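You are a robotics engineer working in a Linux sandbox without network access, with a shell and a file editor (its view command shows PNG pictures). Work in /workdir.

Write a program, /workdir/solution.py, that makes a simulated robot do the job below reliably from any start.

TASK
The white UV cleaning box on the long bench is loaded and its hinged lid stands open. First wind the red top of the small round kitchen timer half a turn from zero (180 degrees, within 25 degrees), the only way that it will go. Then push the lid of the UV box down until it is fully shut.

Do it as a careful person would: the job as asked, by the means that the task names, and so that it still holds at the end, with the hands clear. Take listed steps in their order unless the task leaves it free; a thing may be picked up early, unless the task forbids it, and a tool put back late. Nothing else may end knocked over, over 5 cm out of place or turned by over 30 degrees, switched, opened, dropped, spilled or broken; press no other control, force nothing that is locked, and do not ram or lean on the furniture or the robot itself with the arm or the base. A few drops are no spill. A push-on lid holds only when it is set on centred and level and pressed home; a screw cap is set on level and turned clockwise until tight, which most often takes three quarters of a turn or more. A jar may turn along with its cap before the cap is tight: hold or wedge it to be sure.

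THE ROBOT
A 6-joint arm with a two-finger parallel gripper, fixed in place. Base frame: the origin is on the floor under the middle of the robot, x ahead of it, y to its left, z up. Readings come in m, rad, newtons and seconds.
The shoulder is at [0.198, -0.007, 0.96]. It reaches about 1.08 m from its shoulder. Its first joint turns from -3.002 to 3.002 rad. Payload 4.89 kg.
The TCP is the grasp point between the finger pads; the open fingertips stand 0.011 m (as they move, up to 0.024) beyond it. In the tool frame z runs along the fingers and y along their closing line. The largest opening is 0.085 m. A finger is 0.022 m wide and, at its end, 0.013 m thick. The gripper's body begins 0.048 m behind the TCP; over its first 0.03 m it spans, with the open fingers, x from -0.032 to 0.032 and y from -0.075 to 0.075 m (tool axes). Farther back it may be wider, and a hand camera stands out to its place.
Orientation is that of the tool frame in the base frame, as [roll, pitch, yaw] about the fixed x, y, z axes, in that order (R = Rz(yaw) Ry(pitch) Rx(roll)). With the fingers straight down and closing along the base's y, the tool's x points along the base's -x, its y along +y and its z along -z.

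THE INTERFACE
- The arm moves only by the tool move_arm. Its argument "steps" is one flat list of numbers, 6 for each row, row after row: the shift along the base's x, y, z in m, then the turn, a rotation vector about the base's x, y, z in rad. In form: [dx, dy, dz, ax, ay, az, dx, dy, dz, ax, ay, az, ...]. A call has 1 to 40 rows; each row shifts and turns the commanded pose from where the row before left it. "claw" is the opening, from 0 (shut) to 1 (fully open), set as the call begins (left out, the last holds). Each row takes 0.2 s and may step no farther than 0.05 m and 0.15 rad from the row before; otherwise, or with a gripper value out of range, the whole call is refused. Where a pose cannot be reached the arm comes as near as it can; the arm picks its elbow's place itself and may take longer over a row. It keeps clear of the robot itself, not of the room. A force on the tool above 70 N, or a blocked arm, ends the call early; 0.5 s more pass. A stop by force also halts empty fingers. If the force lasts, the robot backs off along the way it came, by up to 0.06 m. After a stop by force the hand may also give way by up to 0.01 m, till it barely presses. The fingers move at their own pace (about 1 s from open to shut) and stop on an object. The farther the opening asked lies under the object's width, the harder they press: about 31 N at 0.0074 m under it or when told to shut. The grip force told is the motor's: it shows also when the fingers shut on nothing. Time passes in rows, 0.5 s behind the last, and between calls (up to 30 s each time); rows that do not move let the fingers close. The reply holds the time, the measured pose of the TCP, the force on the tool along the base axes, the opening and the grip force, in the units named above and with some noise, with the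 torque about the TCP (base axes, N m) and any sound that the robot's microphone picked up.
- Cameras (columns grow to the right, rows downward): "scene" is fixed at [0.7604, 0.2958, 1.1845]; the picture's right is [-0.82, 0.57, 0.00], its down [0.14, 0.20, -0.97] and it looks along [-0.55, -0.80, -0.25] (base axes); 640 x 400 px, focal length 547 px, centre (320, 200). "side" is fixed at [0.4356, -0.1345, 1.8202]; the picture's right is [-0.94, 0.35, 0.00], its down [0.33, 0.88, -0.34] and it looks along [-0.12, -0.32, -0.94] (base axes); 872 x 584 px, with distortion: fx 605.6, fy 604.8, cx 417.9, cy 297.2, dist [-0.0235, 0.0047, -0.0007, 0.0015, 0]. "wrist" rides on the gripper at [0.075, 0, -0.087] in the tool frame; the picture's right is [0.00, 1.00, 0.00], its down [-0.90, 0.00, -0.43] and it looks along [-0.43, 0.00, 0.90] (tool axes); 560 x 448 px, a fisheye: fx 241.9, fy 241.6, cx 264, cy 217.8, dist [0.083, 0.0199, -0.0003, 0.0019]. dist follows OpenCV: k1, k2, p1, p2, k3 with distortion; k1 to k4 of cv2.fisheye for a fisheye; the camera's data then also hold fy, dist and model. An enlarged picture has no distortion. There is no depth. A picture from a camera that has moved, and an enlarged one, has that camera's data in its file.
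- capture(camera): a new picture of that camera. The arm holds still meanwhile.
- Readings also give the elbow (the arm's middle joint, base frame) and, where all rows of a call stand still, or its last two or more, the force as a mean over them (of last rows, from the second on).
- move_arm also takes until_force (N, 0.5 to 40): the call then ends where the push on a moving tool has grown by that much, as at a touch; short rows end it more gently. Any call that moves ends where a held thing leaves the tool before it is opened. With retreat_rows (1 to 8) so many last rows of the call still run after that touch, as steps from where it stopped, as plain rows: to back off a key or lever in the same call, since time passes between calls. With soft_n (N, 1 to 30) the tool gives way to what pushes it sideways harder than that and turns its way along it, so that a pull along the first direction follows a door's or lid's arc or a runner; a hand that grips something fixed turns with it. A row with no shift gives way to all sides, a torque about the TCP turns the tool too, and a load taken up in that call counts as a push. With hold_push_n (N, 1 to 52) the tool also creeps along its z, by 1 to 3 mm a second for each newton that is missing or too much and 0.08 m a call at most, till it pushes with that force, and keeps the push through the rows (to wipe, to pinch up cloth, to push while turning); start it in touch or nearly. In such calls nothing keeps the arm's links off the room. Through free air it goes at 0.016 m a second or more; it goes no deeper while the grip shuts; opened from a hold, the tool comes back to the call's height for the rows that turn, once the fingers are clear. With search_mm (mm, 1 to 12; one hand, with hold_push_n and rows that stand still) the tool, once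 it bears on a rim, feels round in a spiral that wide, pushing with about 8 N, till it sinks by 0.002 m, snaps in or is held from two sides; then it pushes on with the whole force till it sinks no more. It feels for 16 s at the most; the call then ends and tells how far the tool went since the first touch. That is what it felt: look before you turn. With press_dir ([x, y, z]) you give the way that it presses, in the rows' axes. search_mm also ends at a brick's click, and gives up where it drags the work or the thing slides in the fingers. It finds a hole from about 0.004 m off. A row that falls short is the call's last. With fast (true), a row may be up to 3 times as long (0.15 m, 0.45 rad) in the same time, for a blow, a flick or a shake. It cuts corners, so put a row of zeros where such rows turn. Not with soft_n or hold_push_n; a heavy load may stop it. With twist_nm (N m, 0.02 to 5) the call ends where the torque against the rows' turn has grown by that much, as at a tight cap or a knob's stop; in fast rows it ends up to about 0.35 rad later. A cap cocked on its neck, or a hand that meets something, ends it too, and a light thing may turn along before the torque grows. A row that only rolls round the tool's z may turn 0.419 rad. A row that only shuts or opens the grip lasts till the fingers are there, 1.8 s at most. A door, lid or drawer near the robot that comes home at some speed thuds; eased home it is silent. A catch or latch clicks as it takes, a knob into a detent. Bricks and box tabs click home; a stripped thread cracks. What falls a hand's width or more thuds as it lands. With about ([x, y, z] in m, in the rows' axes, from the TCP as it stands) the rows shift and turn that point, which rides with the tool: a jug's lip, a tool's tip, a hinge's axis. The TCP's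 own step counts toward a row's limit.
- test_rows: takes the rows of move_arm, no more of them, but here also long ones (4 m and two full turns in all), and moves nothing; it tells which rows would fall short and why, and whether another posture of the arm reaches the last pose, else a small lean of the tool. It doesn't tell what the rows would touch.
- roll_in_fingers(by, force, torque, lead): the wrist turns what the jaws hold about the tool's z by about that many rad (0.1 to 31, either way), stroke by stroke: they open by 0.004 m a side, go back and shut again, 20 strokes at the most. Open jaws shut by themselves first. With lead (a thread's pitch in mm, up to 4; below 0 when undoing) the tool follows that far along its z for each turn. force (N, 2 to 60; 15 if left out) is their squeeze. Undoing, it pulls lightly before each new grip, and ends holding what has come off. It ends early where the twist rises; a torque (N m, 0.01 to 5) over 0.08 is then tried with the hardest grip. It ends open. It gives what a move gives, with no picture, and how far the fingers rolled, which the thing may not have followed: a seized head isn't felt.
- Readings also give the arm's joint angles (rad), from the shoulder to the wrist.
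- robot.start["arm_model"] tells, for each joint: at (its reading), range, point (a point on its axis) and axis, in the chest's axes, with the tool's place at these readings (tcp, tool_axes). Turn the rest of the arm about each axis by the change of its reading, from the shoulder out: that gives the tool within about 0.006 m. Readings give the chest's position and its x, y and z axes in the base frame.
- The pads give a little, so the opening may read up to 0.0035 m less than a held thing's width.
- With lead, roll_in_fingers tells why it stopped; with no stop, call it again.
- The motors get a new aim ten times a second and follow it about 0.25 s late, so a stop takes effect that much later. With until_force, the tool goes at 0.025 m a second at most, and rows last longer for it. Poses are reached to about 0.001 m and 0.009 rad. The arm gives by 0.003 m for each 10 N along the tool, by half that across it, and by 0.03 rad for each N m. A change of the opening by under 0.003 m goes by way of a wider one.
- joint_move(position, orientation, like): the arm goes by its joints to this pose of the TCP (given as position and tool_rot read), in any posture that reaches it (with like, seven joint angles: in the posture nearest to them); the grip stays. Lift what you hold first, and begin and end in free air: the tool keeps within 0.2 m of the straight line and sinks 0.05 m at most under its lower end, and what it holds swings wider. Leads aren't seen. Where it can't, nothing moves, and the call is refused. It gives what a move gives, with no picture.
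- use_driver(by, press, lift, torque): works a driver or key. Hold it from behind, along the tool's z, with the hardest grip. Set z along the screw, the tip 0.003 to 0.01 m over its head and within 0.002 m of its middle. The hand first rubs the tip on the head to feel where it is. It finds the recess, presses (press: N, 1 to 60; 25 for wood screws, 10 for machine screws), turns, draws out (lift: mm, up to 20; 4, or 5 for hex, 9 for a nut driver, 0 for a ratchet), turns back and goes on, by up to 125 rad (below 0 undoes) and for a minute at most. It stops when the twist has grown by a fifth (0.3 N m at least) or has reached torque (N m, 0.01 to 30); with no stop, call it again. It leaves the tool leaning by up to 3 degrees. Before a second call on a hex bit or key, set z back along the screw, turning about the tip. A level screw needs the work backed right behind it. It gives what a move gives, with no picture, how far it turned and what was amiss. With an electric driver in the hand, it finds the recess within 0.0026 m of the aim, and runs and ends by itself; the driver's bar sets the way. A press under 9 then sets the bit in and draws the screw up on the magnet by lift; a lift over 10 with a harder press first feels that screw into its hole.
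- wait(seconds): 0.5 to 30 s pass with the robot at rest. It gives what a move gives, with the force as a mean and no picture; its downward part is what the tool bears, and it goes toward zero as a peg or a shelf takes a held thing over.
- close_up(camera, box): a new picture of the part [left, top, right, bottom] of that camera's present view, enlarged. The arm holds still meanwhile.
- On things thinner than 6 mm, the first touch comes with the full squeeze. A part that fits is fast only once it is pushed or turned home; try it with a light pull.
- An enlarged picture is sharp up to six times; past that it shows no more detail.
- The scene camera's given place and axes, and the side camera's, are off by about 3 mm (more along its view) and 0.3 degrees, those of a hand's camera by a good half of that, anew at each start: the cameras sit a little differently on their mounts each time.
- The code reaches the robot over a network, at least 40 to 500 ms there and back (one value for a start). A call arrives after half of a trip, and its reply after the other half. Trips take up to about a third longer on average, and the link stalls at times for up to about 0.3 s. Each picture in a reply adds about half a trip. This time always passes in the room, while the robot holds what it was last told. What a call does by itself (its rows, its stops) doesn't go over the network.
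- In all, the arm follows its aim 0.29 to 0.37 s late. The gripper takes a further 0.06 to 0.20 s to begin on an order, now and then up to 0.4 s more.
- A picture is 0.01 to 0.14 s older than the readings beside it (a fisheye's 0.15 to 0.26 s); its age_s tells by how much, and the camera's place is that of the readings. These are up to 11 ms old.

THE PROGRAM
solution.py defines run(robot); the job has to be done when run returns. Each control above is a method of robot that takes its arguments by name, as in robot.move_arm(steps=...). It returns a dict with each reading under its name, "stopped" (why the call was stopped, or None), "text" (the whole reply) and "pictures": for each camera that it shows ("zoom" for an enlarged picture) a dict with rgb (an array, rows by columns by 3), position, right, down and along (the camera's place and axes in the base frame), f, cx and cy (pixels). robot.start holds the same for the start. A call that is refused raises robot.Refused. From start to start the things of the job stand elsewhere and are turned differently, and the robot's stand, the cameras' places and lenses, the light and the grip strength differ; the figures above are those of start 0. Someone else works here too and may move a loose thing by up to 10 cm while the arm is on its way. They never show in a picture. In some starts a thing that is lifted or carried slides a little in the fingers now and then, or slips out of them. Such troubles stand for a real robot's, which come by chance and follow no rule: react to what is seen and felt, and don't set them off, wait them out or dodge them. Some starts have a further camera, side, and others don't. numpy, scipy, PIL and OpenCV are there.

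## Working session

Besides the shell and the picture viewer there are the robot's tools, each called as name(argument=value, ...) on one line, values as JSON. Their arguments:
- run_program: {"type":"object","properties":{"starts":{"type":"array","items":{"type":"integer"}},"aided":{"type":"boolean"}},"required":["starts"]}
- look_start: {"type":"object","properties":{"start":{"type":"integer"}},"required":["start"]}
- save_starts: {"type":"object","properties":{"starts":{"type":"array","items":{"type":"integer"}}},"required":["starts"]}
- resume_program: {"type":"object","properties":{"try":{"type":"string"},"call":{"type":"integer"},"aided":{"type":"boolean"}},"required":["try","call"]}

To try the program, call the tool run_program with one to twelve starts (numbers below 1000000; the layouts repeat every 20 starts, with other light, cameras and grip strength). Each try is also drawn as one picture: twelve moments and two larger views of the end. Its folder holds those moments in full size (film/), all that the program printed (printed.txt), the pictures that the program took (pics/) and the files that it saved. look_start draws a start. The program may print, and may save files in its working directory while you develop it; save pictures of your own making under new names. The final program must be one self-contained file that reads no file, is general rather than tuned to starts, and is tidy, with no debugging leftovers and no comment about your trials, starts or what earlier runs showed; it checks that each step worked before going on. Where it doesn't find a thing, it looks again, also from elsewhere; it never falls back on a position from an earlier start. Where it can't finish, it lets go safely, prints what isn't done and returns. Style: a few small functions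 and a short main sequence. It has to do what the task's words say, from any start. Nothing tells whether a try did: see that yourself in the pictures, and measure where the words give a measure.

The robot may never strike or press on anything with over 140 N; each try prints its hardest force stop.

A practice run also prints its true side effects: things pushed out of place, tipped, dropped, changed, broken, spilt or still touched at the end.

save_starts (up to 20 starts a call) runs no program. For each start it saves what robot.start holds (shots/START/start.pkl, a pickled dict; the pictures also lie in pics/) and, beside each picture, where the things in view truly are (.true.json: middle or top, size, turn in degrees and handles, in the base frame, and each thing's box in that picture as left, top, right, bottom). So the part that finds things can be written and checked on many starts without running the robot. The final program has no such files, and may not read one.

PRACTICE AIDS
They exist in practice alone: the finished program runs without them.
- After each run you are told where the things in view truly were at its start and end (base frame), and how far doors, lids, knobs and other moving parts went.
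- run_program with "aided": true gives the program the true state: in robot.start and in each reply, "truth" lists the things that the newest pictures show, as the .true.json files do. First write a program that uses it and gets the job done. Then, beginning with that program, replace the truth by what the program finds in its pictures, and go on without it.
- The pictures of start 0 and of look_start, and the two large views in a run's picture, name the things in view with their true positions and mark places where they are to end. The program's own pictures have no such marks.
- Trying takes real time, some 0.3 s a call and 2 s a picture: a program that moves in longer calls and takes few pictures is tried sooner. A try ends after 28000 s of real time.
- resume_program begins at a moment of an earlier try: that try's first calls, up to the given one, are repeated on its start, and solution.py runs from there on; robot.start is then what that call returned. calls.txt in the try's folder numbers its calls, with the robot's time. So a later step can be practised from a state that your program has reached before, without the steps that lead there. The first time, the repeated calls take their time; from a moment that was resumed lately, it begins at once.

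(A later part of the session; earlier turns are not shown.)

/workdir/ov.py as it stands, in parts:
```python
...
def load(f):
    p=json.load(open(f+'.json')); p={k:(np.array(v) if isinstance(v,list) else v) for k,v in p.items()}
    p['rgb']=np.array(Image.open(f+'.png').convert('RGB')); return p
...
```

```bash
cd /workdir && cat main.py
```

```text
"""Wind the kitchen timer half a turn, then push the lid of the UV box shut.

A box pose is [x, y, z, yaw, lid angle] of the hinge's middle. The box's own axes
run along the hinge, towards its front, and up. Lengths are in m.
"""
import itertools

import cv2
import numpy as np
from scipy import ndimage
from scipy.optimize import least_squares
from scipy.spatial.transform import Rotation

UP = np.array([0.0, 0.0, 1.0])
FULL_OPENING = 0.085
FINGER_WIDTH = 0.022
SHUT_TIP = 0.024            # how far the shut fingertips stand beyond the TCP

# The timer, measured from the middle of its red top's lower rim.
TIMER_RADIUS = 0.031
TOP_HEIGHT = 0.0135
DOME = [(TIMER_RADIUS, 0.0), (0.0306, 0.0023), (0.0284, 0.0074), (0.018, TOP_HEIGHT)]
NUMERAL_HEIGHTS = np.linspace(-0.001, -0.006, 8)
INDEX_HEIGHTS = np.linspace(-0.019, -0.025, 8)
BENCH_DEPTH = 0.0485
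HIGH, LOW, GRIP = 0.22, 0.065, 0.011    # TCP heights: to search, to inspect, to hold the top
WIND_TO = 187.0             # degrees; the running timer goes back by 6 degrees a minute

# The UV box: opposite corners of its parts, measured from the hinge.
HINGE_HEIGHT = 0.107
BODY = np.array([[-0.11, 0.002, -0.105], [0.11, 0.152, -0.002]])
CAVITY = BODY + [[0.012, 0.012, 0], [-0.012, -0.012, 0]]
LID = np.array([[-0.11, 0.003, -0.001], [0.11, 0.153, 0.011]])
BESIDE_HANDLE = 0.075
LID_GAP = 0.055             # opening of the fingers that straddle the lid's edge
GAP_TIP = 0.020             # how far the fingertips then stand beyond the TCP
LEAN = 0.55                 # rad; the tool leans so to look at the box and to press its lid


class Unfinished(Exception):
    """A step of the job could not be done."""


class Arm:
    """The robot together with its latest readings."""

    def __init__(self, robot):
        self.robot, self.state = robot, robot.start

    @property
    def position(self):
        return np.array(self.state["position"])

    @property
    def rotation(self):
        return Rotation.from_euler("xyz", self.state["tool_rot"])

    @property
    def upright(self):
        """The present rotation, but with the fingers straight down."""
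        return tool_rotation(self.state["tool_rot"][2])

    @property
    def wrist_angle(self):
        return self.state["joint angles"][-1]

    def rows(self, rows, **options):
        """Run the rows and a still one after them; tell whether they ran to their end."""
        self.state = self.robot.move_arm(steps=np.ravel(rows).tolist() + [0.0] * 6, **options)
        return not self.state["stopped"]

    def move(self, position, rotation=None, step=0.04, **options):
        """Move in a straight line; tell whether the tool got there."""
        shift = position - self.position
        turn = np.zeros(3) if rotation is None else (rotation * self.rotation.inv()).as_rotvec()
        count = min(39, int(max(np.linalg.norm(shift) / step, np.linalg.norm(turn) / 0.14)) + 1)
        ran = self.rows([np.r_[shift, turn] / count] * count, **options)
        return ran and np.linalg.norm(position - self.position) < 0.008

    def go(self, position, rotation=None, **options):
        """Move through what should be free air."""
        if not self.move(position, rotation, **options):
            raise Unfinished(f"the hand did not get to {np.round(position, 3)}")

    def roll_to(self, angle):
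        """Turn the last joint to this angle; with the fingers down, more is clockwise."""
        by = angle - self.wrist_angle
        count = int(abs(by) / 0.35) + 1
        self.rows([np.r_[0, 0, 0, self.rotation.apply(UP) * by / count]] * count)

    def look(self, camera="wrist"):
        return self.robot.capture(camera=camera)["pictures"][camera]

    def zoom(self, pic, point, radius):
        """Enlarge the part of the wrist's view in which pic shows this ball."""
        pixel = project(pic, point)
        half = pic["f"] * radius / np.linalg.norm(point - pic["position"])
        box = np.clip([pixel - half, pixel + half], 0, pic["rgb"].shape[1::-1])
        return self.robot.close_up(camera="wrist", box=box.astype(int).ravel().tolist())["pictures"]["zoom"]


# ---------------------------------------------------------------- pictures

def project(pic, points):
    """Pixels of base-frame points."""
    q = (points - pic["position"]) @ np.array([pic["right"], pic["down"], pic["along"]]).T
    xy = q[..., :2] / np.maximum(q[..., 2:], 1e-3)
    r = np.linalg.norm(xy, axis=-1, keepdims=True) + 1e-9
    if pic.get("model") == "fisheye":
        a = np.arctan(r)
        xy = xy * a / r * np.polyval(np.r_[pic["dist"][::-1], 1], a * a)
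    elif "dist" in pic:
        xy = xy * np.polyval([pic["dist"][1], pic["dist"][0], 1], r * r)
    return xy * [pic["f"], pic.get("fy", pic["f"])] + [pic["cx"], pic["cy"]]


def new_views(arm):
    """Pictures of every camera: as the arm stands, then with the hand at other places."""
    for bearing in (None, -0.4, -1.0, 0.2):
        if bearing is not None:
            arm.go(np.r_[arm.position[:2], 1.12], claw=1)
            arm.roll_to(0)
            arm.go(np.array([0.48 * np.cos(bearing), 0.48 * np.sin(bearing), 1.15]), tool_rotation(bearing + np.pi))
        for camera in ("wrist", "scene", "side"):
            if camera in arm.robot.start["pictures"]:
                yield arm.look(camera)


def tool_rotation(yaw, lean=0.0):
    """Fingers down and the camera towards yaw, with the wrist leaning over to the camera's side."""
    return Rotation.from_euler("xyz", [np.pi, lean, yaw])


# ---------------------------------------------------------------- the timer

def redness(rgb):
    colour = rgb.astype(np.float32)
    return (colour[..., 0] - colour[..., 1:].max(-1)) / (colour[..., 0] + 20)


def ring(radius, height, angles):
    return np.stack(np.broadcast_arrays(radius * np.cos(angles), radius * np.sin(angles), height), -1)


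def find_dome(pic):
    """Where the timer is, from a red patch with the outline of its top; None if there is none."""
    angles = np.linspace(0, 2 * np.pi, 48, endpoint=False)
    dome = np.vstack([ring(radius, height, angles) for radius, height in DOME])
    ways = ring(1, 0, angles)[:, :2].T
    red = np.uint8(redness(cv2.GaussianBlur(pic["rgb"], (0, 0), 0.8)) > 0.22)
    outlines = cv2.findContours(red, cv2.RETR_EXTERNAL, cv2.CHAIN_APPROX_NONE)[0]
    for outline in sorted(outlines, key=cv2.contourArea, reverse=True):
        (u, v), radius = cv2.minEnclosingCircle(outline)
        if radius < 7 or cv2.contourArea(outline) < 1.2 * radius ** 2:
            continue
        extent = (outline[:, 0] @ ways).max(0) + 0.5
        ray = pic["along"] * pic["f"] + pic["right"] * (u - pic["cx"]) + pic["down"] * (v - pic["cy"])
        fit = least_squares(lambda c: (project(pic, c + dome) @ ways).max(0) - extent,
                            pic["position"] + ray * TIMER_RADIUS / radius)
        if fit.fun.std() < 0.3 + 0.02 * radius and 0.5 < fit.x[2] < 1.0:
            return fit.x
    return None


def read_scale(pics, centres):
    """Degrees from the dial's zero to the red index on the base; None if they can't be made out."""
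    angles = np.radians(np.arange(360))
    facing, ink, index = [], [], []
    for pic, centre in zip(pics, centres):
        heights = np.r_[NUMERAL_HEIGHTS, INDEX_HEIGHTS][:, None]
        pixels = project(pic, centre + ring(TIMER_RADIUS, heights, angles)).astype(np.float32)
        band, base = np.split(cv2.remap(cv2.GaussianBlur(pic["rgb"], (0, 0), 1), pixels, None, cv2.INTER_LINEAR), 2)
        grey, red = band.mean((0, 2)) + 1, redness(base).mean(0)
        facing.append(ring(1, 0, angles) @ (pic["position"] - centre))
        ink.append(1 - grey / ndimage.grey_closing(grey, 21, mode="wrap"))
        index.append(red - ndimage.median_filter(red, 15, mode="wrap"))
    nearest = np.argmax(facing, 0)
    ink, index = np.choose(nearest, ink), np.choose(nearest, index)
    # A numeral stands every 60 degrees, except opposite the zero.
    numerals = ndimage.gaussian_filter1d(ink, 5, mode="wrap").reshape(6, 60)
    phase = numerals.sum(0).argmax()
    blank, faintest = np.argsort(numerals[:, phase])[:2]
    if numerals[blank, phase] > 0.5 * numerals[faintest, phase] or index.max() < 0.08:
        return None
    zero = 60 * blank + phase + 180
    return (index.argmax() - zero + 30) % 360 - 30


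def hover_over_timer(arm):
    """Bring the open hand close above the timer, following it if it is moved; give a picture and its place."""
    for pic in new_views(arm):
        centre = find_dome(pic)
        for _ in range(6):
            if centre is None:
                break
            overhead = np.linalg.norm((centre - arm.position)[:2]) < 0.02
            arm.go(centre + (LOW if overhead else HIGH) * UP, arm.upright, claw=1)
            pic = arm.look()
            centre = find_dome(pic)
            if centre is not None and np.linalg.norm(centre + LOW * UP - arm.position) < 0.008:
                return pic, centre
    raise Unfinished("the timer was not found")


def inspect_timer(arm):
    """Look at the timer from all round; give its place and its reading (None if unreadable)."""
    centre = None
    for offset in (0.0, 0.3, -0.3):
        pic, seen = hover_over_timer(arm)
        pics = []
        for angle in np.radians([144, 72, 0, -72, -144]) + offset:
            arm.roll_to(angle)
            pics.append(arm.zoom(pic, seen - 0.01 * UP, 0.045))
        centres = [find_dome(p) for p in pics]
        arm.roll_to(-np.pi / 2)
        if any(c is None or np.linalg.norm(c - seen) > 0.015 for c in centres):
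            continue
        centre, reading = np.mean(centres, 0), read_scale(pics, centres)
        if reading is not None:
            return centre, reading
    if centre is None:
        raise Unfinished("the timer could not be seen from all round")
    return centre, None


def feel_timer(arm, centre):
    """The timer's place with its height taken from a light touch; None if nothing was felt."""
    arm.go(centre + (TOP_HEIGHT + SHUT_TIP + 0.015) * UP, arm.upright, claw=0)
    missed = arm.move(arm.position - 0.028 * UP, step=0.002, until_force=3)
    felt = np.r_[centre[:2], arm.position[2] - SHUT_TIP - TOP_HEIGHT]
    arm.go(centre + LOW * UP, claw=1)
    return None if missed or abs(felt[2] - centre[2]) > 0.011 else felt


def grip_top(arm, centre):
    """Lower the open fingers round the top and shut them; tell whether they hold it."""
    if not arm.move(centre + GRIP * UP, arm.upright, step=0.005, until_force=4):
        return False
    seen = find_dome(arm.look())
    if seen is None or np.linalg.norm((seen - centre)[:2]) > 0.008:
        return False
    arm.rows([], claw=0)
    return abs(arm.state["opening"] - 2 * TIMER_RADIUS) < 0.004


def turn_top(arm, centre, degrees):
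    """Turn the top clockwise, pressing down so that the base stays put; give the degrees that the hand turned."""
    angle, turned = np.radians(degrees), 0.0
    arm.roll_to(-angle / 2)
    if grip_top(arm, centre):
        first, count = arm.wrist_angle, int(angle / 0.14) + 1
        arm.rows(np.zeros((3, 6)), hold_push_n=12)
        arm.rows([[0, 0, 0, 0, 0, -angle / count]] * count, hold_push_n=12, twist_nm=0.6)
        turned = np.degrees(arm.wrist_angle - first)
    arm.rows([], claw=1)
    arm.go(np.r_[arm.position[:2], centre[2] + LOW])
    return turned


def wind_timer(arm):
    """Wind the timer until its scale shows half a turn; give the height of the bench."""
    wound, felt = 0.0, None
    for _ in range(5):
        centre, reading = inspect_timer(arm)
        if felt is not None and reading is not None:
            wound = reading
        if wound > 200:
            raise Unfinished(f"the timer stands at {wound:.0f} degrees")
        if wound > 172:
            print(f"Timer wound to {wound:.0f} degrees", "by its scale" if reading else "by the wrist; scale unreadable")
            arm.go(centre + HIGH * UP)
            arm.roll_to(0)
            return felt[2] - BENCH_DEPTH
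        touch = feel_timer(arm, centre)
        if touch is not None:
            felt = touch
            wound += turn_top(arm, felt, WIND_TO - wound)
    raise Unfinished(f"the timer got to {wound:.0f} degrees only")


# ---------------------------------------------------------------- the UV box

def block_edges(block, spacing):
    """Points on a block's edges, each with the edge's direction and the signs of its two faces."""
    rows = []
    for axis, signs in itertools.product(range(3), itertools.product((-1, 1), repeat=2)):
        count = round((block[1, axis] - block[0, axis]) / spacing)
        faces = np.insert(signs, axis, 0)
        for i in range(count):
            share = np.where(faces == 0, (i + 0.5) / count, faces > 0)
            rows.append([block[0] + share * (block[1] - block[0]), np.eye(3)[axis], faces])
    return np.array(rows)


def edge_distances(pic):
    """For each of eight directions, every pixel's distance to the nearest edge that runs that way."""
    grey = cv2.GaussianBlur(np.log(pic["rgb"].mean(-1, dtype=np.float32) + 20), (0, 0), 0.9)
    gx, gy = (1000 * cv2.Sobel(grey, cv2.CV_32F, *order) for order in ((1, 0), (0, 1)))
    floor = max(50.0, 2.5 * float(np.median(np.hypot(gx, gy))))
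    edges = cv2.Canny(np.int16(gx), np.int16(gy), floor, 2 * floor, L2gradient=True) > 0
    way = np.arctan2(gx, -gy) * 8 / np.pi
    masks = [edges & (abs((way - k + 4) % 8 - 4) < 0.9) for k in range(8)]
    return np.array([cv2.distanceTransform(np.uint8(~mask), cv2.DIST_L2, 3) for mask in masks]).clip(0, 1000)


def box_edges(eye, poses, spacing):
    """For each pose: the box's edge points and their directions in the base frame, and which the eye can see."""
    rim = block_edges(CAVITY, spacing)
    body, lid = np.vstack([block_edges(BODY, spacing), rim[rim[:, 2, 2] > 0]]), block_edges(LID, spacing)
    body_axes = Rotation.from_euler("z", poses[:, 3:4]).as_matrix()
    lid_axes = Rotation.from_euler("xz", poses[:, [4, 3]]).as_matrix()
    origin, parts = poses[:, None, :3], []
    for edges, axes in ((body, body_axes), (lid, lid_axes)):
        points, ways, faces = edges.transpose(1, 0, 2)
        facing = (((eye - origin) @ axes - points) * faces > 0).any(-1)
        parts.append([origin + points @ axes.transpose(0, 2, 1), ways @ axes.transpose(0, 2, 1), facing])
    start, end = (parts[0][0] - origin) @ lid_axes, (eye - origin) @ lid_axes
    share = (LID[:, 2].mean() - start[..., 2:]) / (end - start)[..., 2:]
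    crossing = (start + share * (end - start))[..., :2]
    parts[0][2] &= ~((share > 0) & (share < 1) & (crossing > LID[0, :2]) & (crossing < LID[1, :2])).all(-1)
    return [np.concatenate(pair, 1) for pair in zip(*parts)]


def box_match(pic, distances, poses, tolerance, spacing=0.015):
    """For each pose, the length of the box's edges that the picture bears out, less what chance would give."""
    points, ways, visible = box_edges(pic["position"], poses, spacing)
    pixels = project(pic, points)
    du, dv = np.moveaxis(project(pic, points + 0.002 * ways) - pixels, -1, 0)
    way = np.rint(np.arctan2(dv, du) * 8 / np.pi).astype(int) % 8
    last = np.array(distances.shape[:0:-1]) - 1
    u, v = np.moveaxis(np.rint(pixels.clip(0, last)).astype(int), -1, 0)
    miss = distances[way, v, u] * np.linalg.norm(points - pic["position"], axis=-1) / pic["f"]
    hits = ((pixels > 0) & (pixels < last)).all(-1) / (1 + (miss / tolerance) ** 2)
    return spacing * (visible * (hits - 0.35)).sum(1)


def refine_box(pic, distances, pose, spread, tolerance):
    """Narrow a cloud of poses down to the best match; give that match and its pose."""
    rng = np.random.default_rng(0)
    for slack in np.geomspace(2.5 * tolerance, tolerance, 10):
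        poses = pose + spread * rng.standard_normal((400, 5))
        poses[:, 4] = poses[:, 4].clip(0, 1.8)
        scores = box_match(pic, distances, poses, slack)
        best = poses[np.argsort(scores)[-25:]]
        pose, spread = best.mean(0), 0.9 * best.std(0) + 0.3 * np.asarray(spread)
    return scores.max(), pose


def find_box(pic, hinge_z):
    """Search all places within reach for the box, its front to the robot; None if it isn't seen."""
    distances = edge_distances(pic)
    x, y = np.mgrid[-1.15:1.15:0.015, -1.15:1.15:0.015].reshape(2, -1)
    grid = np.c_[x, y, np.full(x.size, hinge_z), np.arctan2(x, -y), np.full(x.size, 1.3)]
    pixels = project(pic, grid[:, :3])
    grid = grid[(abs(np.hypot(x, y) - 0.8) < 0.35) & ((pixels > 0) & (pixels < pic["rgb"].shape[1::-1])).all(1)]
    if not len(grid):
        return None
    turned = [grid + [0, 0, 0, yaw, 0] for yaw in np.radians(np.arange(-64, 65, 8))]
    scores = np.concatenate([box_match(pic, distances, poses, 0.008, 0.035) for poses in turned])
    poses, fits = np.vstack(turned), []
    for _ in range(4):
        seed = poses[scores.argmax()]
        scores[np.linalg.norm((poses - seed) * [1, 1, 1, 0.15, 0], axis=1) < 0.04] = -np.inf
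        fits.append(refine_box(pic, distances, seed, [0.012, 0.012, 0.004, 0.08, 0.15], 0.003))
    score, pose = max(fits, key=lambda fit: fit[0])
    return pose if score > 0.7 else None


def box_point(box, across, front, up):
    return box[:3] + Rotation.from_euler("z", box[3]).apply([across, front, up])


def measure_box(arm, box, hinge_z):
    """Look at the box from close before it; give its exact pose, or None if it isn't there."""
    arm.go(box_point(box, 0, 0.25, 0.21), tool_rotation(box[3] + np.pi / 2, LEAN), claw=1)
    pic = arm.zoom(arm.look(), box_point(box, 0, 0.07, 0.01), 0.19)
    distances = edge_distances(pic)
    fits = [refine_box(pic, distances, np.r_[box[:4], lid], [0.01, 0.01, 0.006, 0.03, 0.15], 0.002)
            for lid in (0.0, 0.4, 0.8, 1.2, 1.6)]
    score, pose = max(fits, key=lambda fit: fit[0])
    if score < 0.65 or abs(pose[2] - hinge_z) > 0.015:
        return None
    return np.r_[pose[:2], hinge_z, pose[3:]]


def locate_box(arm, hinge_z, last=None):
    """The box's exact pose: where it last was, or else where a wide view shows it."""
    views = itertools.chain([arm.robot.start["pictures"]["scene"]], new_views(arm))
    for guess in itertools.chain([last], (find_box(pic, hinge_z) for pic in views)):
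        box = None if guess is None else measure_box(arm, guess, hinge_z)
        if box is not None:
            return box
    raise Unfinished("the UV box was not found")


def straddle(box, front, up, overlap):
    """TCP that has this point on the lower finger's pad, with the tool leaning 45 degrees to stay under the shelf."""
    beyond, aside = overlap - GAP_TIP, LID_GAP / 2
    return box_point(box, BESIDE_HANDLE, front - (beyond + aside) / np.sqrt(2), up + (aside - beyond) / np.sqrt(2))


def lower_lid(arm, box):
    """Push the lid's edge round its hinge with one finger while the other keeps it from slamming."""
    angles = np.linspace(box[4] - 0.13, 0.16, 24)
    path = [straddle(box, LID[1, 1] * np.cos(a), LID[1, 1] * np.sin(a), 0.014 + 0.015 * (a - 0.16)) for a in angles]
    quarter = Rotation.from_euler("z", -np.pi / 2 if arm.wrist_angle > 0 else np.pi / 2)
    rotation = tool_rotation(box[3] + np.pi / 2, np.pi / 4) * quarter
    arm.go(path[0] - 0.09 * rotation.apply(UP), rotation, claw=LID_GAP / FULL_OPENING)
    if arm.move(path[0], step=0.005, until_force=5):
        shifts = np.diff([arm.position] + path[1:], axis=0)
        arm.rows(np.c_[shifts, np.zeros_like(shifts)], until_force=8)
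    arm.move(arm.position + box_point(box, 0, 0.03, 0) - box[:3], step=0.003, until_force=8)
    arm.go(arm.position - 0.1 * rotation.apply(UP))


def press_lid(arm, box):
    """Press the lid's front down with the shut fingers; give how far above its shut place it stopped."""
    rotation = tool_rotation(box[3] + np.pi / 2, LEAN)
    shut = box_point(box, BESIDE_HANDLE, 0.125, LID[1, 2]) - rotation.apply([FINGER_WIDTH / 2, 0, SHUT_TIP])
    arm.go(shut + 0.09 * UP, rotation, claw=0)
    if arm.move(shut + 0.012 * UP, step=0.005, until_force=8):
        arm.move(shut - 0.012 * UP, step=0.0015, until_force=8)
    height = arm.position[2] - shut[2]
    arm.go(shut + 0.09 * UP)
    return height


def shut_lid(arm, bench_z):
    """Push the lid down until both touch and sight find it shut."""
    hinge_z = bench_z + HINGE_HEIGHT
    box = locate_box(arm, hinge_z)
    for _ in range(3):
        if box[4] > 0.45:
            lower_lid(arm, box)
        height = press_lid(arm, box)
        box = locate_box(arm, hinge_z, box)
        if abs(height) < 0.005 and box[4] < 0.06:
            print("Lid pushed shut")
            return
    raise Unfinished("the lid is not shut")


# ---------------------------------------------------------------- the job

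def let_go(arm):
    """Open the fingers and draw them back along their own line."""
    arm.rows([], claw=1)
    arm.move(arm.position - 0.08 * arm.rotation.apply(UP), step=0.005, until_force=15)


def run(robot):
    arm = Arm(robot)
    left = "winding the timer and shutting the lid"
    try:
        bench_z = wind_timer(arm)
        left = "shutting the lid"
        shut_lid(arm, bench_z)
    except (Unfinished, robot.Refused) as why:
        print(f"Not done: {left} ({why})")
        let_go(arm)
```

```bash
cd /workdir && cat devtail.py && ls runs && ls runs/009_start112 && cat runs/009_start112/dev.txt && cat runs/009_start112/calls.txt && cat rep.py
```

```text
# ---- dev logging
import json as _json
_out=open('dev.txt','w')
def _log(*a): print(*a,file=_out,flush=True)
def _fmt(v):
    if isinstance(v,dict): return 'pic'
    if isinstance(v,(tuple,list)): return '('+', '.join(_fmt(x) for x in v)+')'
    if isinstance(v,np.ndarray): return np.array2string(v,precision=4,suppress_small=True)
    return f'{v:.4f}' if isinstance(v,float) else str(v)
def _wrap(n):
    f=globals()[n]
    def g(*a,**k):
        r=f(*a,**k); _log('  ->',n,_fmt(r)); return r
    globals()[n]=g
for _n in ['find_dome','read_scale','inspect_timer','feel_timer','turn_top','wind_timer','refine_box','find_box','measure_box','press_lid']: _wrap(_n)
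class _Proxy:
    def __init__(s,r): s.r=r; s.start=r.start; s.Refused=r.Refused; s.last={}
    def __getattr__(s,n):
        def g(**k):
            o=getattr(s.r,n)(**k)
            if n=='move_arm':
                _log('move',len(k['steps'])//6,{a:round(b,2) for a,b in k.items() if a!='steps'},'t',o['time'],o['position'],o['tool_rot'],'F',o['force'],'op',o['opening'],o['grasp_force'],'j',o['joint angles'][-1],(o['stopped'] or '')[:60],[l for l in o['text'].split('\n') if l.startswith('heard')])
            else: _log(n,k)
            for t in o.get('truth',[]):
                if t['name'] in ('dial','UV box lid','kitchen timer','UV box'):
                    v=(t.get('pivot',t['centre']),t.get('now',t.get('yaw')))
                    if s.last.get(t['name'])!=v: s.last[t['name']]=v; _log('    TRUTH',t['name'],v)
            return o
        return g
_run=run
def run(robot): _run(_Proxy(robot))
002_start1
003_start8
004_start8
005_start9
007_start4
008_start40
008_start43
008_start46
008_start58
009_start101
009_start102
009_start105
009_start107
009_start109
009_start110
009_start111
009_start112
calls.txt
dev.txt
film
film.png
pics
printed.txt
solution.py
capture {'camera': 'wrist'}
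  -> find_dome None
capture {'camera': 'scene'}
  -> find_dome [ 0.4269 -0.3452  0.8124]
move 20 {'claw': 1} t 1.4 [-0.1291, -0.7386, 1.1053] [3.142, 0.0, -3.142] F [-0.1, -0.4, 0.4] op 0.0851 0.0 j -1.997  []
move 1 {'claw': 1} t 2.3 [-0.1288, -0.7386, 1.1051] [3.142, 0.0, 3.14] F [0.1, 1.2, -0.2] op 0.0851 0.0 j -1.997  []
move 18 {'until_force': 15} t 6.6 [-0.1284, -0.7388, 1.1856] [3.142, 0.0, 3.14] F [0.2, -0.9, 0.8] op 0.0851 0.1 j -1.997  []
1 0.1 s capture
2 0.3 s capture
3 1.4 s move_arm
4 2.3 s move_arm
5 6.6 s move_arm
import sys,glob,re
for d in sys.argv[1:]:
    L=open(d+'/dev.txt').read().split('\n')
    g=lambda k:[l.split(k)[1].strip() for l in L if '-> '+k in l]
    stops=sum(1 for l in L if l.startswith('move') and 'stopped' in l)
    grips=[re.search(r'op (\S+ \S+)',l).group(1) for l in L if l.startswith("move 1 {'claw': 0}")]
    print(d.split('/')[-1],'scale',g('read_scale'),'felt',g('feel_timer'),'turn',g('turn_top'),'grip',grips,'press',g('press_lid'),'stops',stops,'\n     box',g('measure_box'), 'dome None',g('find_dome').count('None'))
```

```bash
cd /workdir && python3 -c "
import pickle,numpy as np
for i in range(40):
    s=pickle.load(open(f'shots/{i}/start.pkl','rb'))
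    print(i,s['position'],s['tool_rot'],s['joint angles'],s['elbow'])
s=pickle.load(open(f'shots/12/start.pkl','rb'))
print(s['text']); print(s['arm_model'])
"; cat runs/009_start112/printed.txt
```

```text
0 [0.1672, -0.5142, 1.1669] [-3.14, 0.0, -3.141] [-1.623, 0.038, 0.0, 1.47, 1.511, 1.571, -1.623] [0.065, -0.0159, 1.3893]
1 [0.2664, -0.378, 1.1572] [3.142, 0.0, 3.141] [-1.388, -0.194, 0.0, 1.709, 1.515, 1.571, -1.388] [0.053, 0.0831, 1.3757]
2 [0.49, -0.3042, 1.1753] [-3.141, 0.0, 3.141] [-0.873, 0.044, 0.0, 1.443, 1.487, 1.571, -0.873] [0.0762, -0.009, 1.3836]
3 [0.3763, -0.4503, 1.1515] [-3.141, 0.0, 3.141] [-1.204, 0.098, 0.0, 1.445, 1.545, 1.571, -1.204] [0.0814, -0.0365, 1.382]
4 [0.5556, 0.1035, 1.2047] [-3.142, 0.0, -3.141] [-0.063, 0.002, 0.0, 1.41, 1.412, 1.571, -0.061] [0.0626, 0.0079, 1.3833]
5 [0.5262, -0.1933, 1.1521] [3.142, 0.0, 3.141] [-0.661, -0.012, 0.0, 1.56, 1.548, 1.571, -0.661] [0.0597, 0.0113, 1.3849]
6 [0.4554, -0.3509, 1.1679] [3.141, 0.0, 3.142] [-0.983, 0.047, 0.0, 1.459, 1.506, 1.571, -0.981] [0.0762, -0.0128, 1.3833]
7 [0.1283, -0.5458, 1.1372] [-3.14, 0.0, -3.142] [-1.691, 0.098, 0.0, 1.484, 1.581, 1.571, -1.691] [0.0633, -0.0442, 1.3833]
8 [0.5011, -0.2518, 1.1984] [-3.141, 0.0, 3.141] [-0.785, 0.003, 0.0, 1.424, 1.428, 1.571, -0.785] [0.0656, 0.0012, 1.3851]
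9 [0.4937, 0.0561, 1.185] [-3.141, 0.0, -3.142] [-0.183, -0.173, 0.0, 1.62, 1.449, 1.571, -0.183] [-0.0099, 0.0204, 1.3825]
10 [0.3744, -0.3485, 1.1699] [-3.141, 0.0, -3.141] [-1.126, -0.096, 0.0, 1.593, 1.497, 1.571, -1.126] [0.0506, 0.0402, 1.3829]
11 [0.5573, 0.0615, 1.1558] [-3.142, 0.002, 3.142] [-0.148, -0.021, 0.0, 1.56, 1.539, 1.571, -0.148] [0.0502, 0.0086, 1.3837]
12 [0.4369, -0.3508, 1.1701] [3.141, 0.0, -3.141] [-1.012, 0.014, 0.0, 1.487, 1.501, 1.571, -1.012] [0.0684, -0.001, 1.3857]
13 [0.167, -0.5352, 1.1664] [-3.141, 0.0, -3.141] [-1.621, 0.089, 0.0, 1.417, 1.508, 1.571, -1.621] [0.0646, -0.0396, 1.3842]
14 [0.0466, -0.5336, 1.1521] [3.142, 0.0, -3.142] [-1.85, 0.058, 0.0, 1.487, 1.546, 1.571, -1.848] [0.0589, -0.0256, 1.3848]
15 [0.3798, -0.3777, 1.1919] [3.141, 0.0, -3.141] [-1.141, -0.03, 0.0, 1.475, 1.445, 1.571, -1.141] [0.0611, 0.0176, 1.387]
16 [0.359, -0.3707, 1.2125] [-3.141, 0.0, -3.142] [-1.176, -0.068, 0.0, 1.457, 1.389, 1.571, -1.176] [0.055, 0.0276, 1.3844]
17 [0.3647, -0.4253, 1.1611] [3.142, 0.0, -3.141] [-1.208, 0.033, 0.0, 1.491, 1.524, 1.571, -1.208] [0.0732, -0.0122, 1.3857]
18 [-0.1105, -0.7681, 1.1089] [3.141, 0.0, 3.14] [-1.96, 0.756, 0.0, 0.606, 1.361, 1.571, -1.96] [-0.046, -0.273, 1.2696]
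19 [0.3111, -0.4567, 1.1778] [-3.142, 0.0, 3.141] [-1.328, 0.031, 0.0, 1.45, 1.482, 1.571, -1.328] [0.0705, -0.0123, 1.386]
20 [0.1169, -0.5657, 1.1351] [3.141, 0.0, -3.142] [-1.709, 0.143, 0.0, 1.436, 1.58, 1.571, -1.707] [0.0589, -0.0613, 1.3833]
21 [-0.1049, -0.7689, 1.1304] [-3.141, 0.0, -3.141] [-1.953, 0.778, 0.0, 0.508, 1.286, 1.571, -1.953] [-0.0465, -0.2779, 1.2662]
22 [0.3065, -0.3512, 1.2379] [-3.141, 0.0, 3.142] [-1.276, -0.168, 0.0, 1.478, 1.311, 1.571, -1.276] [0.0443, 0.073, 1.3795]
23 [0.56, -0.0246, 1.1814] [3.141, 0.0, -3.141] [-0.321, -0.017, 0.0, 1.491, 1.473, 1.571, -0.321] [0.0522, 0.0098, 1.3873]
24 [0.54, -0.1504, 1.2142] [3.141, 0.002, -3.142] [-0.572, -0.002, 0.0, 1.389, 1.389, 1.571, -0.572] [0.064, 0.0062, 1.3847]
25 [0.1199, -0.4715, 1.2113] [3.142, 0.0, -3.141] [-1.73, -0.07, 0.0, 1.464, 1.393, 1.571, -1.73] [0.0728, 0.0252, 1.3884]
26 [0.0213, -0.4554, 1.1434] [-3.142, 0.0, -3.141] [-1.953, -0.131, 0.0, 1.691, 1.56, 1.571, -1.951] [0.0887, 0.0504, 1.3788]
27 [0.1728, -0.4981, 1.207] [-3.142, 0.0, -3.142] [-1.614, 0.014, 0.0, 1.393, 1.407, 1.571, -1.613] [0.0686, -0.0044, 1.3848]
28 [0.3661, -0.4239, 1.1856] [3.141, 0.0, -3.141] [-1.204, 0.037, 0.0, 1.424, 1.461, 1.571, -1.204] [0.0711, -0.01, 1.3864]
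29 [0.436, 0.1317, 1.174] [-3.142, 0.0, -3.141] [-0.005, -0.272, 0.0, 1.724, 1.452, 1.571, -0.007] [-0.0531, 0.0073, 1.3702]
30 [0.0678, -0.5565, 1.1579] [3.141, 0.0, 3.141] [-1.799, 0.113, 0.0, 1.412, 1.525, 1.571, -1.799] [0.0568, -0.0485, 1.3862]
31 [0.3045, -0.3828, 1.1731] [3.141, 0.0, 3.141] [-1.302, -0.133, 0.0, 1.618, 1.484, 1.571, -1.302] [0.0535, 0.0538, 1.3802]
32 [0.4299, -0.3308, 1.1488] [-3.142, 0.0, -3.142] [-1.004, -0.033, 0.0, 1.588, 1.555, 1.571, -1.004] [0.0588, 0.0151, 1.3841]
33 [0.0288, -0.4583, 1.1695] [-3.142, 0.0, -3.142] [-1.934, -0.12, 0.0, 1.616, 1.494, 1.571, -1.934] [0.083, 0.0432, 1.3825]
34 [0.468, -0.0549, 1.2165] [3.141, 0.0, -3.141] [-0.464, -0.222, 0.0, 1.576, 1.354, 1.571, -0.464] [-0.0183, 0.0487, 1.3744]
35 [0.522, -0.2044, 1.1515] [-3.141, 0.0, 3.142] [-0.684, -0.012, 0.0, 1.56, 1.55, 1.571, -0.684] [0.0602, 0.0084, 1.3833]
36 [0.2118, -0.4514, 1.1818] [-3.141, 0.0, -3.142] [-1.532, -0.079, 0.0, 1.546, 1.468, 1.571, -1.532] [0.0667, 0.0339, 1.3835]
37 [0.2868, -0.3779, 1.2265] [3.142, 0.0, 3.141] [-1.339, -0.147, 0.0, 1.491, 1.344, 1.571, -1.339] [0.0524, 0.0632, 1.38]
38 [-0.0556, -0.5452, 1.3189] [-3.142, 0.0, -3.141] [-2.023, 0.229, 0.0, 0.845, 1.073, 1.571, -2.021] [0.0247, -0.0893, 1.373]
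39 [0.537, -0.1614, 1.1964] [3.141, 0.001, 3.14] [-0.595, -0.009, 0.0, 1.443, 1.436, 1.571, -0.595] [0.0616, 0.0099, 1.3839]
time: 0.0
position: [0.4369, -0.3508, 1.1701]
tool_rot: [3.141, 0.0, -3.141]
force: [0.4, 0.2, -0.2]
wrist_torque: [0.0, -0.02, 0.02]
opening: 0.0852
grasp_force: 0.1
joint angles: [-1.012, 0.014, 0.0, 1.487, 1.501, 1.571, -1.012]
elbow: [0.0684, -0.001, 1.3857]
chest position: [-0.0, 0.0001, 0.96]
chest axes: [[1.0, -0.0004, 0.0], [0.0004, 1.0, 0.0], [0.0, 0.0, 1.0]]
{'at': [-1.01229, 0.01449, 0.0, 1.48685, 1.50116, 1.5708, -1.01194], 'range': [[-2.96706, 2.96706], [-1.65806, 1.95477], [0.0, 0.0], [0.03491, 2.86234], [-1.15192, 4.76475], [-2.96706, 2.96706], [-3.05433, 3.05433]], 'point': [[0.06, 0.0, 0.0], [0.177, 0.0731, 0.0], [0.177, 0.0731, 0.0], [0.0692, -0.0015, 0.425], [0.2764, -0.3331, 0.4522], [0.3841, -0.2659, 0.4522], [0.4371, -0.3507, 0.3522]], 'axis': [[0.0, 0.0, 1.0], [0.8481, 0.5298, 0.0], [0.0, 0.0, 0.0], [0.8481, 0.5298, 0.0], [-0.8481, -0.5298, 0.0], [-0.5298, 0.8481, 0.0], [0.0, 0.0, -1.0]], 'slides': [False, False, False, False, False, False, False], 'tcp': [0.4371, -0.3507, 0.2102], 'tool_axes': [[-1.0, 0.0004, 0.0], [0.0004, 1.0, 0.0], [0.0, 0.0, -1.0]]}
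Not done: winding the timer and shutting the lid (the hand did not get to [ 0.427 -0.345  1.032])
```

View /workdir/runs/009_start112/film.png

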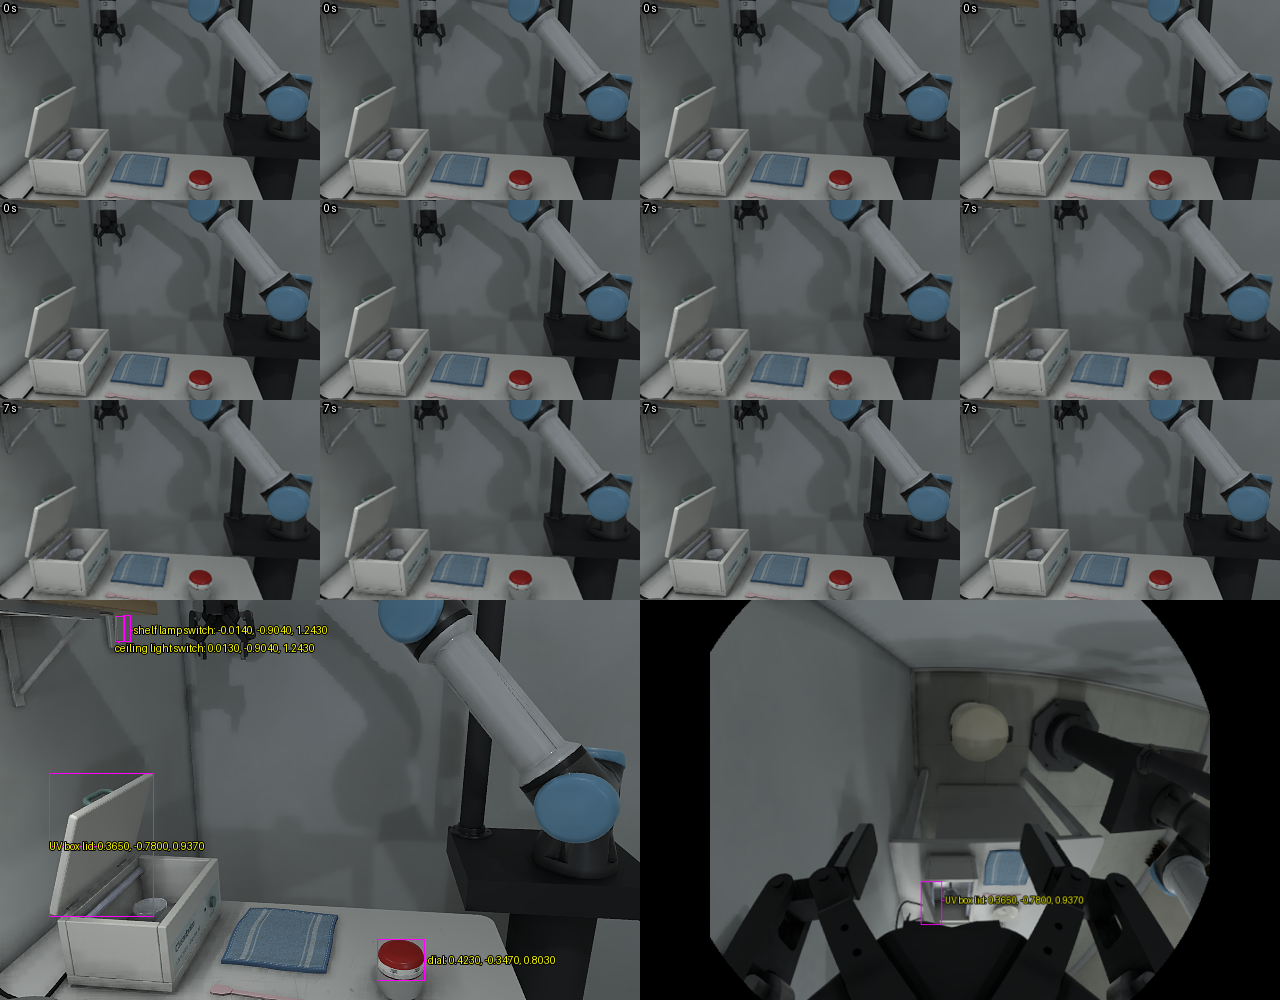

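```bash
cd /workdir && cp solution.py solution_dev009.py && cat > solution.py <<'EOF'
import numpy as np
def run(robot):
    s=robot.start
    print(s['text'])
    p=np.array(s['position']); t=np.array([0.4269,-0.3452,1.0324])
    rows=[np.r_[(t-p)/19,0,0,0]]*19
    r=robot.test_rows(steps=np.ravel(rows).tolist()); print({k:v for k,v in r.items() if k!='pictures'})
    r=robot.move_arm(steps=np.ravel(rows).tolist()+[0.0]*6,claw=1); print({k:v for k,v in r.items() if k!='pictures'})
    p=np.array(r['position'])
    rows=[np.r_[(t-p)/19,0,0,0]]*19
    r=robot.move_arm(steps=np.ravel(rows).tolist()+[0.0]*6,claw=1); print({k:v for k,v in r.items() if k!='pictures'})
EOF
```

```text
(no output)
```

run_program(starts=[112])

```text
start 112: the program ran to its end; ended at 2 s after 3 calls; force stops 0; side effects: none; picture: runs/010_start112/film.png
truly, at the start (base frame, m): dial middle [0.423, -0.347, 0.803], turned to 0.0 degrees (shut 0.0, open 355.0); UV box lid middle [0.365, -0.78, 0.937], turned to 70.0 degrees (shut 0.0, open 100.0); shelf lamp switch middle [-0.014, -0.904, 1.243], turned to 7.0 degrees (shut -7.0, open 7.0); ceiling light switch middle [0.013, -0.904, 1.243], turned to 7.0 degrees (shut -7.0, open 7.0)
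truly, at the end (base frame, m): dial middle [0.423, -0.347, 0.803], turned to 0.0 degrees (shut 0.0, open 355.0); UV box lid middle [0.365, -0.78, 0.937], turned to 70.0 degrees (shut 0.0, open 100.0); shelf lamp switch middle [-0.014, -0.904, 1.243], turned to 7.0 degrees (shut -7.0, open 7.0); ceiling light switch middle [0.013, -0.904, 1.243], turned to 7.0 degrees (shut -7.0, open 7.0)
truly, parts that move: dial turns from 0 (shut) to 355 (open) degrees: 0 at the start, 0 to 0 on the way, 0 at the end; UV box lid turns from 0 (shut) to 100 (open) degrees: 70 at the start, 70 to 70 on the way, 70 at the end; shelf lamp switch turns from -7 (shut) to 7 (open) degrees: 7 at the start, 7 to 7 on the way, 7 at the end; ceiling light switch turns from -7 (shut) to 7 (open) degrees: 7 at the start, 7 to 7 on the way, 7 at the end
robot's body; short by 0.037 m and 0.0 rad; another posture of the arm reaches the last pose)"}
{'stopped': None, 'text': "time: 1.2\nposition: [-0.1289, -0.7388, 1.1052]\ntool_rot: [3.142, 0.0, -3.142]\nforce: [-0.1, -0.4, 0.4]\nwrist_torque: [0.0, 0.0, 0.02]\nopening: 0.0851\ngrasp_force: 0.0\njoint angles: [-1.998, 0.665, 0.0, 0.771, 1.436, 1.571, -1.997]\nelbow: [-0.0424, -0.2405, 1.2949]\nout of reach, approached as far as the arm can: row 2 (row 2: the arm would meet the robot's body; short by 0.038 m and 0.0 rad)\njoints allow a turn about the tool's z of: [0.0, -1.047]\nchest position: [-0.0002, 0.0001, 0.9601]\nchest axes: [[1.0, 0.0001, 0.0], [-0.0001, 1.0, 0.0], [0.0, 0.0, 1.0]]", 'time': 1.2, 'position': [-0.1289, -0.7388, 1.1052], 'tool_rot': [3.142, 0.0, -3.142], 'force': [-0.1, -0.4, 0.4], 'wrist_torque': [0.0, 0.0, 0.02], 'opening': 0.0851, 'grasp_force': 0.0, 'joint angles': [-1.998, 0.665, 0.0, 0.771, 1.436, 1.571, -1.997], 'elbow':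 [-0.0424, -0.2405, 1.2949], 'out of reach, approached as far as the arm can': "row 2 (row 2: the arm would meet the robot's body; short by 0.038 m and 0.0 rad)", "joints allow a turn about the tool's z of": [0.0, -1.047], 'chest position': [-0.0002, 0.0001, 0.9601], 'chest axes': [[1.0, 0.0001, 0.0], [-0.0001, 1.0, 0.0], [0.0, 0.0, 1.0]]}
{'stopped': None, 'text': "time: 2.1\nposition: [-0.1287, -0.7389, 1.1052]\ntool_rot: [3.142, 0.0, 3.14]\nforce: [0.1, 1.2, -0.2]\nwrist_torque: [0.01, -0.02, 0.02]\nopening: 0.0851\ngrasp_force: 0.0\njoint angles: [-1.998, 0.665, 0.0, 0.77, 1.435, 1.571, -1.997]\nelbow: [-0.0439, -0.2396, 1.2947]\nout of reach, approached as far as the arm can: row 1 (row 1: the arm would meet the robot's body; short by 0.036 m and 0.0 rad)\njoints allow a turn about the tool's z of: [0.0, -1.047]\nchest position: [-0.0002, 0.0001, 0.9601]\nchest axes: [[1.0, 0.0, 0.0], [0.0, 1.0, 0.0], [0.0, 0.0, 1.0]]", 'time': 2.1, 'position': [-0.1287, -0.7389, 1.1052], 'tool_rot': [3.142, 0.0, 3.14], 'force': [0.1, 1.2, -0.2], 'wrist_torque': [0.01, -0.02, 0.02], 'opening': 0.0851, 'grasp_force': 0.0, 'joint angles': [-1.998, 0.665, 0.0, 0.77, 1.435, 1.571, -1.997], 'elbow': [-0.0439, -0.2396, 1.2947], 'out of reach, approached as far as the arm can': "row 1 (row 1: the arm would meet the robot's body; short by 0.036 m and 0.0 rad)", "joints allow a turn about the tool's z of": [0.0, -1.047], 'chest position': [-0.0002, 0.0001, 0.9601], 'chest axes': [[1.0, 0.0, 0.0], [0.0, 1.0, 0.0], [0.0, 0.0, 1.0]]}
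```

```bash
cd /workdir && head -c 2500 runs/010_start112/printed.txt; ls runs/010_start112/* 
```

```text
time: 0.0
position: [-0.158, -0.7596, 1.1089]
tool_rot: [3.142, 0.0, 3.14]
force: [-0.6, 0.6, -0.4]
wrist_torque: [-0.01, 0.03, 0.02]
opening: 0.0851
grasp_force: 0.1
joint angles: [-2.019, 0.771, 0.0, 0.578, 1.349, 1.571, -2.019]
elbow: [-0.0625, -0.2716, 1.2669]
chest position: [-0.0002, 0.0001, 0.9601]
chest axes: [[1.0, -0.0004, 0.0], [0.0004, 1.0, 0.0], [0.0, 0.0, 1.0]]
{'stopped': None, 'text': "would fall short: row 2, 3, 4, 5, 6, 7, 8, 9, 10, 11, 12, 13, 14, 15, 16, 17, 18, 19 (row 2: the arm would meet the robot's body; short by 0.037 m and 0.0 rad; another posture of the arm reaches the last pose)", 'would fall short': "row 2, 3, 4, 5, 6, 7, 8, 9, 10, 11, 12, 13, 14, 15, 16, 17, 18, 19 (row 2: the arm would meet the robot's body; short by 0.037 m and 0.0 rad; another posture of the arm reaches the last pose)"}
{'stopped': None, 'text': "time: 1.2\nposition: [-0.1289, -0.7388, 1.1052]\ntool_rot: [3.142, 0.0, -3.142]\nforce: [-0.1, -0.4, 0.4]\nwrist_torque: [0.0, 0.0, 0.02]\nopening: 0.0851\ngrasp_force: 0.0\njoint angles: [-1.998, 0.665, 0.0, 0.771, 1.436, 1.571, -1.997]\nelbow: [-0.0424, -0.2405, 1.2949]\nout of reach, approached as far as the arm can: row 2 (row 2: the arm would meet the robot's body; short by 0.038 m and 0.0 rad)\njoints allow a turn about the tool's z of: [0.0, -1.047]\nchest position: [-0.0002, 0.0001, 0.9601]\nchest axes: [[1.0, 0.0001, 0.0], [-0.0001, 1.0, 0.0], [0.0, 0.0, 1.0]]", 'time': 1.2, 'position': [-0.1289, -0.7388, 1.1052], 'tool_rot': [3.142, 0.0, -3.142], 'force': [-0.1, -0.4, 0.4], 'wrist_torque': [0.0, 0.0, 0.02], 'opening': 0.0851, 'grasp_force': 0.0, 'joint angles': [-1.998, 0.665, 0.0, 0.771, 1.436, 1.571, -1.997],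 'elbow': [-0.0424, -0.2405, 1.2949], 'out of reach, approached as far as the arm can': "row 2 (row 2: the arm would meet the robot's body; short by 0.038 m and 0.0 rad)", "joints allow a turn about the tool's z of": [0.0, -1.047], 'chest position': [-0.0002, 0.0001, 0.9601], 'chest axes': [[1.0, 0.0001, 0.0], [-0.0001, 1.0, 0.0], [0.0, 0.0, 1.0]]}
{'stopped': None, 'text': "time: 2.1\nposition: [-0.1287, -0.7389, 1.1052]\ntool_rot: [3.142, 0.0, 3.14]\nforce: [0.1, 1.2, -0.2]\nwrist_torque: [0.01, -0.02, 0.02]\nopening: 0.0851\ngrasp_force: 0.0\njoint angles: [-1.998, 0.665, 0.0, 0.77, 1.435, 1.571, -1.997]\nelbow: [-0.0439, -0.2396, 1.2947]\nout of reach, approached as far as the arm can: row 1 (row 1: the arm would meet the robot's body; short by 0.036 m and 0.0 rad)\njoints allow a turn about thruns/010_start112/calls.txt
runs/010_start112/film.png
runs/010_start112/printed.txt
runs/010_start112/solution.py

runs/010_start112/film:
00_0s.png
01_0s.png
02_0s.png
03_0s.png
04_0s.png
05_0s.png
06_2s.png
07_2s.png
08_2s.png
09_2s.png
10_2s.png
11_2s.png

runs/010_start112/pics:
000_scene.json
000_scene.png
000_side.json
000_side.png
000_wrist.json
000_wrist.png
```

save_starts(starts=[112])

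```text
shots/112: start.pkl, pics/000_scene.true.json, pics/000_wrist.true.json, pics/000_side.true.json
```

```bash
cd /workdir && cat mont.py; python3 mont.py /tmp/m112.png 2 700 shots/112/pics/000_scene.png shots/112/pics/000_side.png shots/18/pics/000_scene.png shots/21/pics/000_scene.png shots/38/pics/000_scene.png shots/12/pics/000_scene.png; cat shots/112/pics/000_side.json | head -40; ls shots/*/pics/000_side.png | wc -l
```

```text
import sys
from PIL import Image
out=sys.argv[1]; cols=int(sys.argv[2]); W=int(sys.argv[3]); fs=sys.argv[4:]
ims=[Image.open(f).convert('RGB') for f in fs]
ims=[i.resize((W,int(i.height*W/i.width)),Image.LANCZOS) for i in ims]
H=max(i.height for i in ims)
m=Image.new('RGB',(W*cols,H*((len(ims)+cols-1)//cols)))
for k,i in enumerate(ims): m.paste(i,((k%cols)*W,(k//cols)*H))
m.save(out)
{"position": [0.4339, -0.3357, 1.8745], "right": [-0.7975, 0.6033, 0.0], "down": [0.5701, 0.7536, -0.3272], "along": [-0.1974, -0.261, -0.9449], "f": 519.5, "cx": 417.9, "cy": 297.2, "fy": 518.8, "dist": [-0.0235, 0.0047, -0.0007, 0.0015, 0], "model": "radial", "age_s": 0.049}41
```

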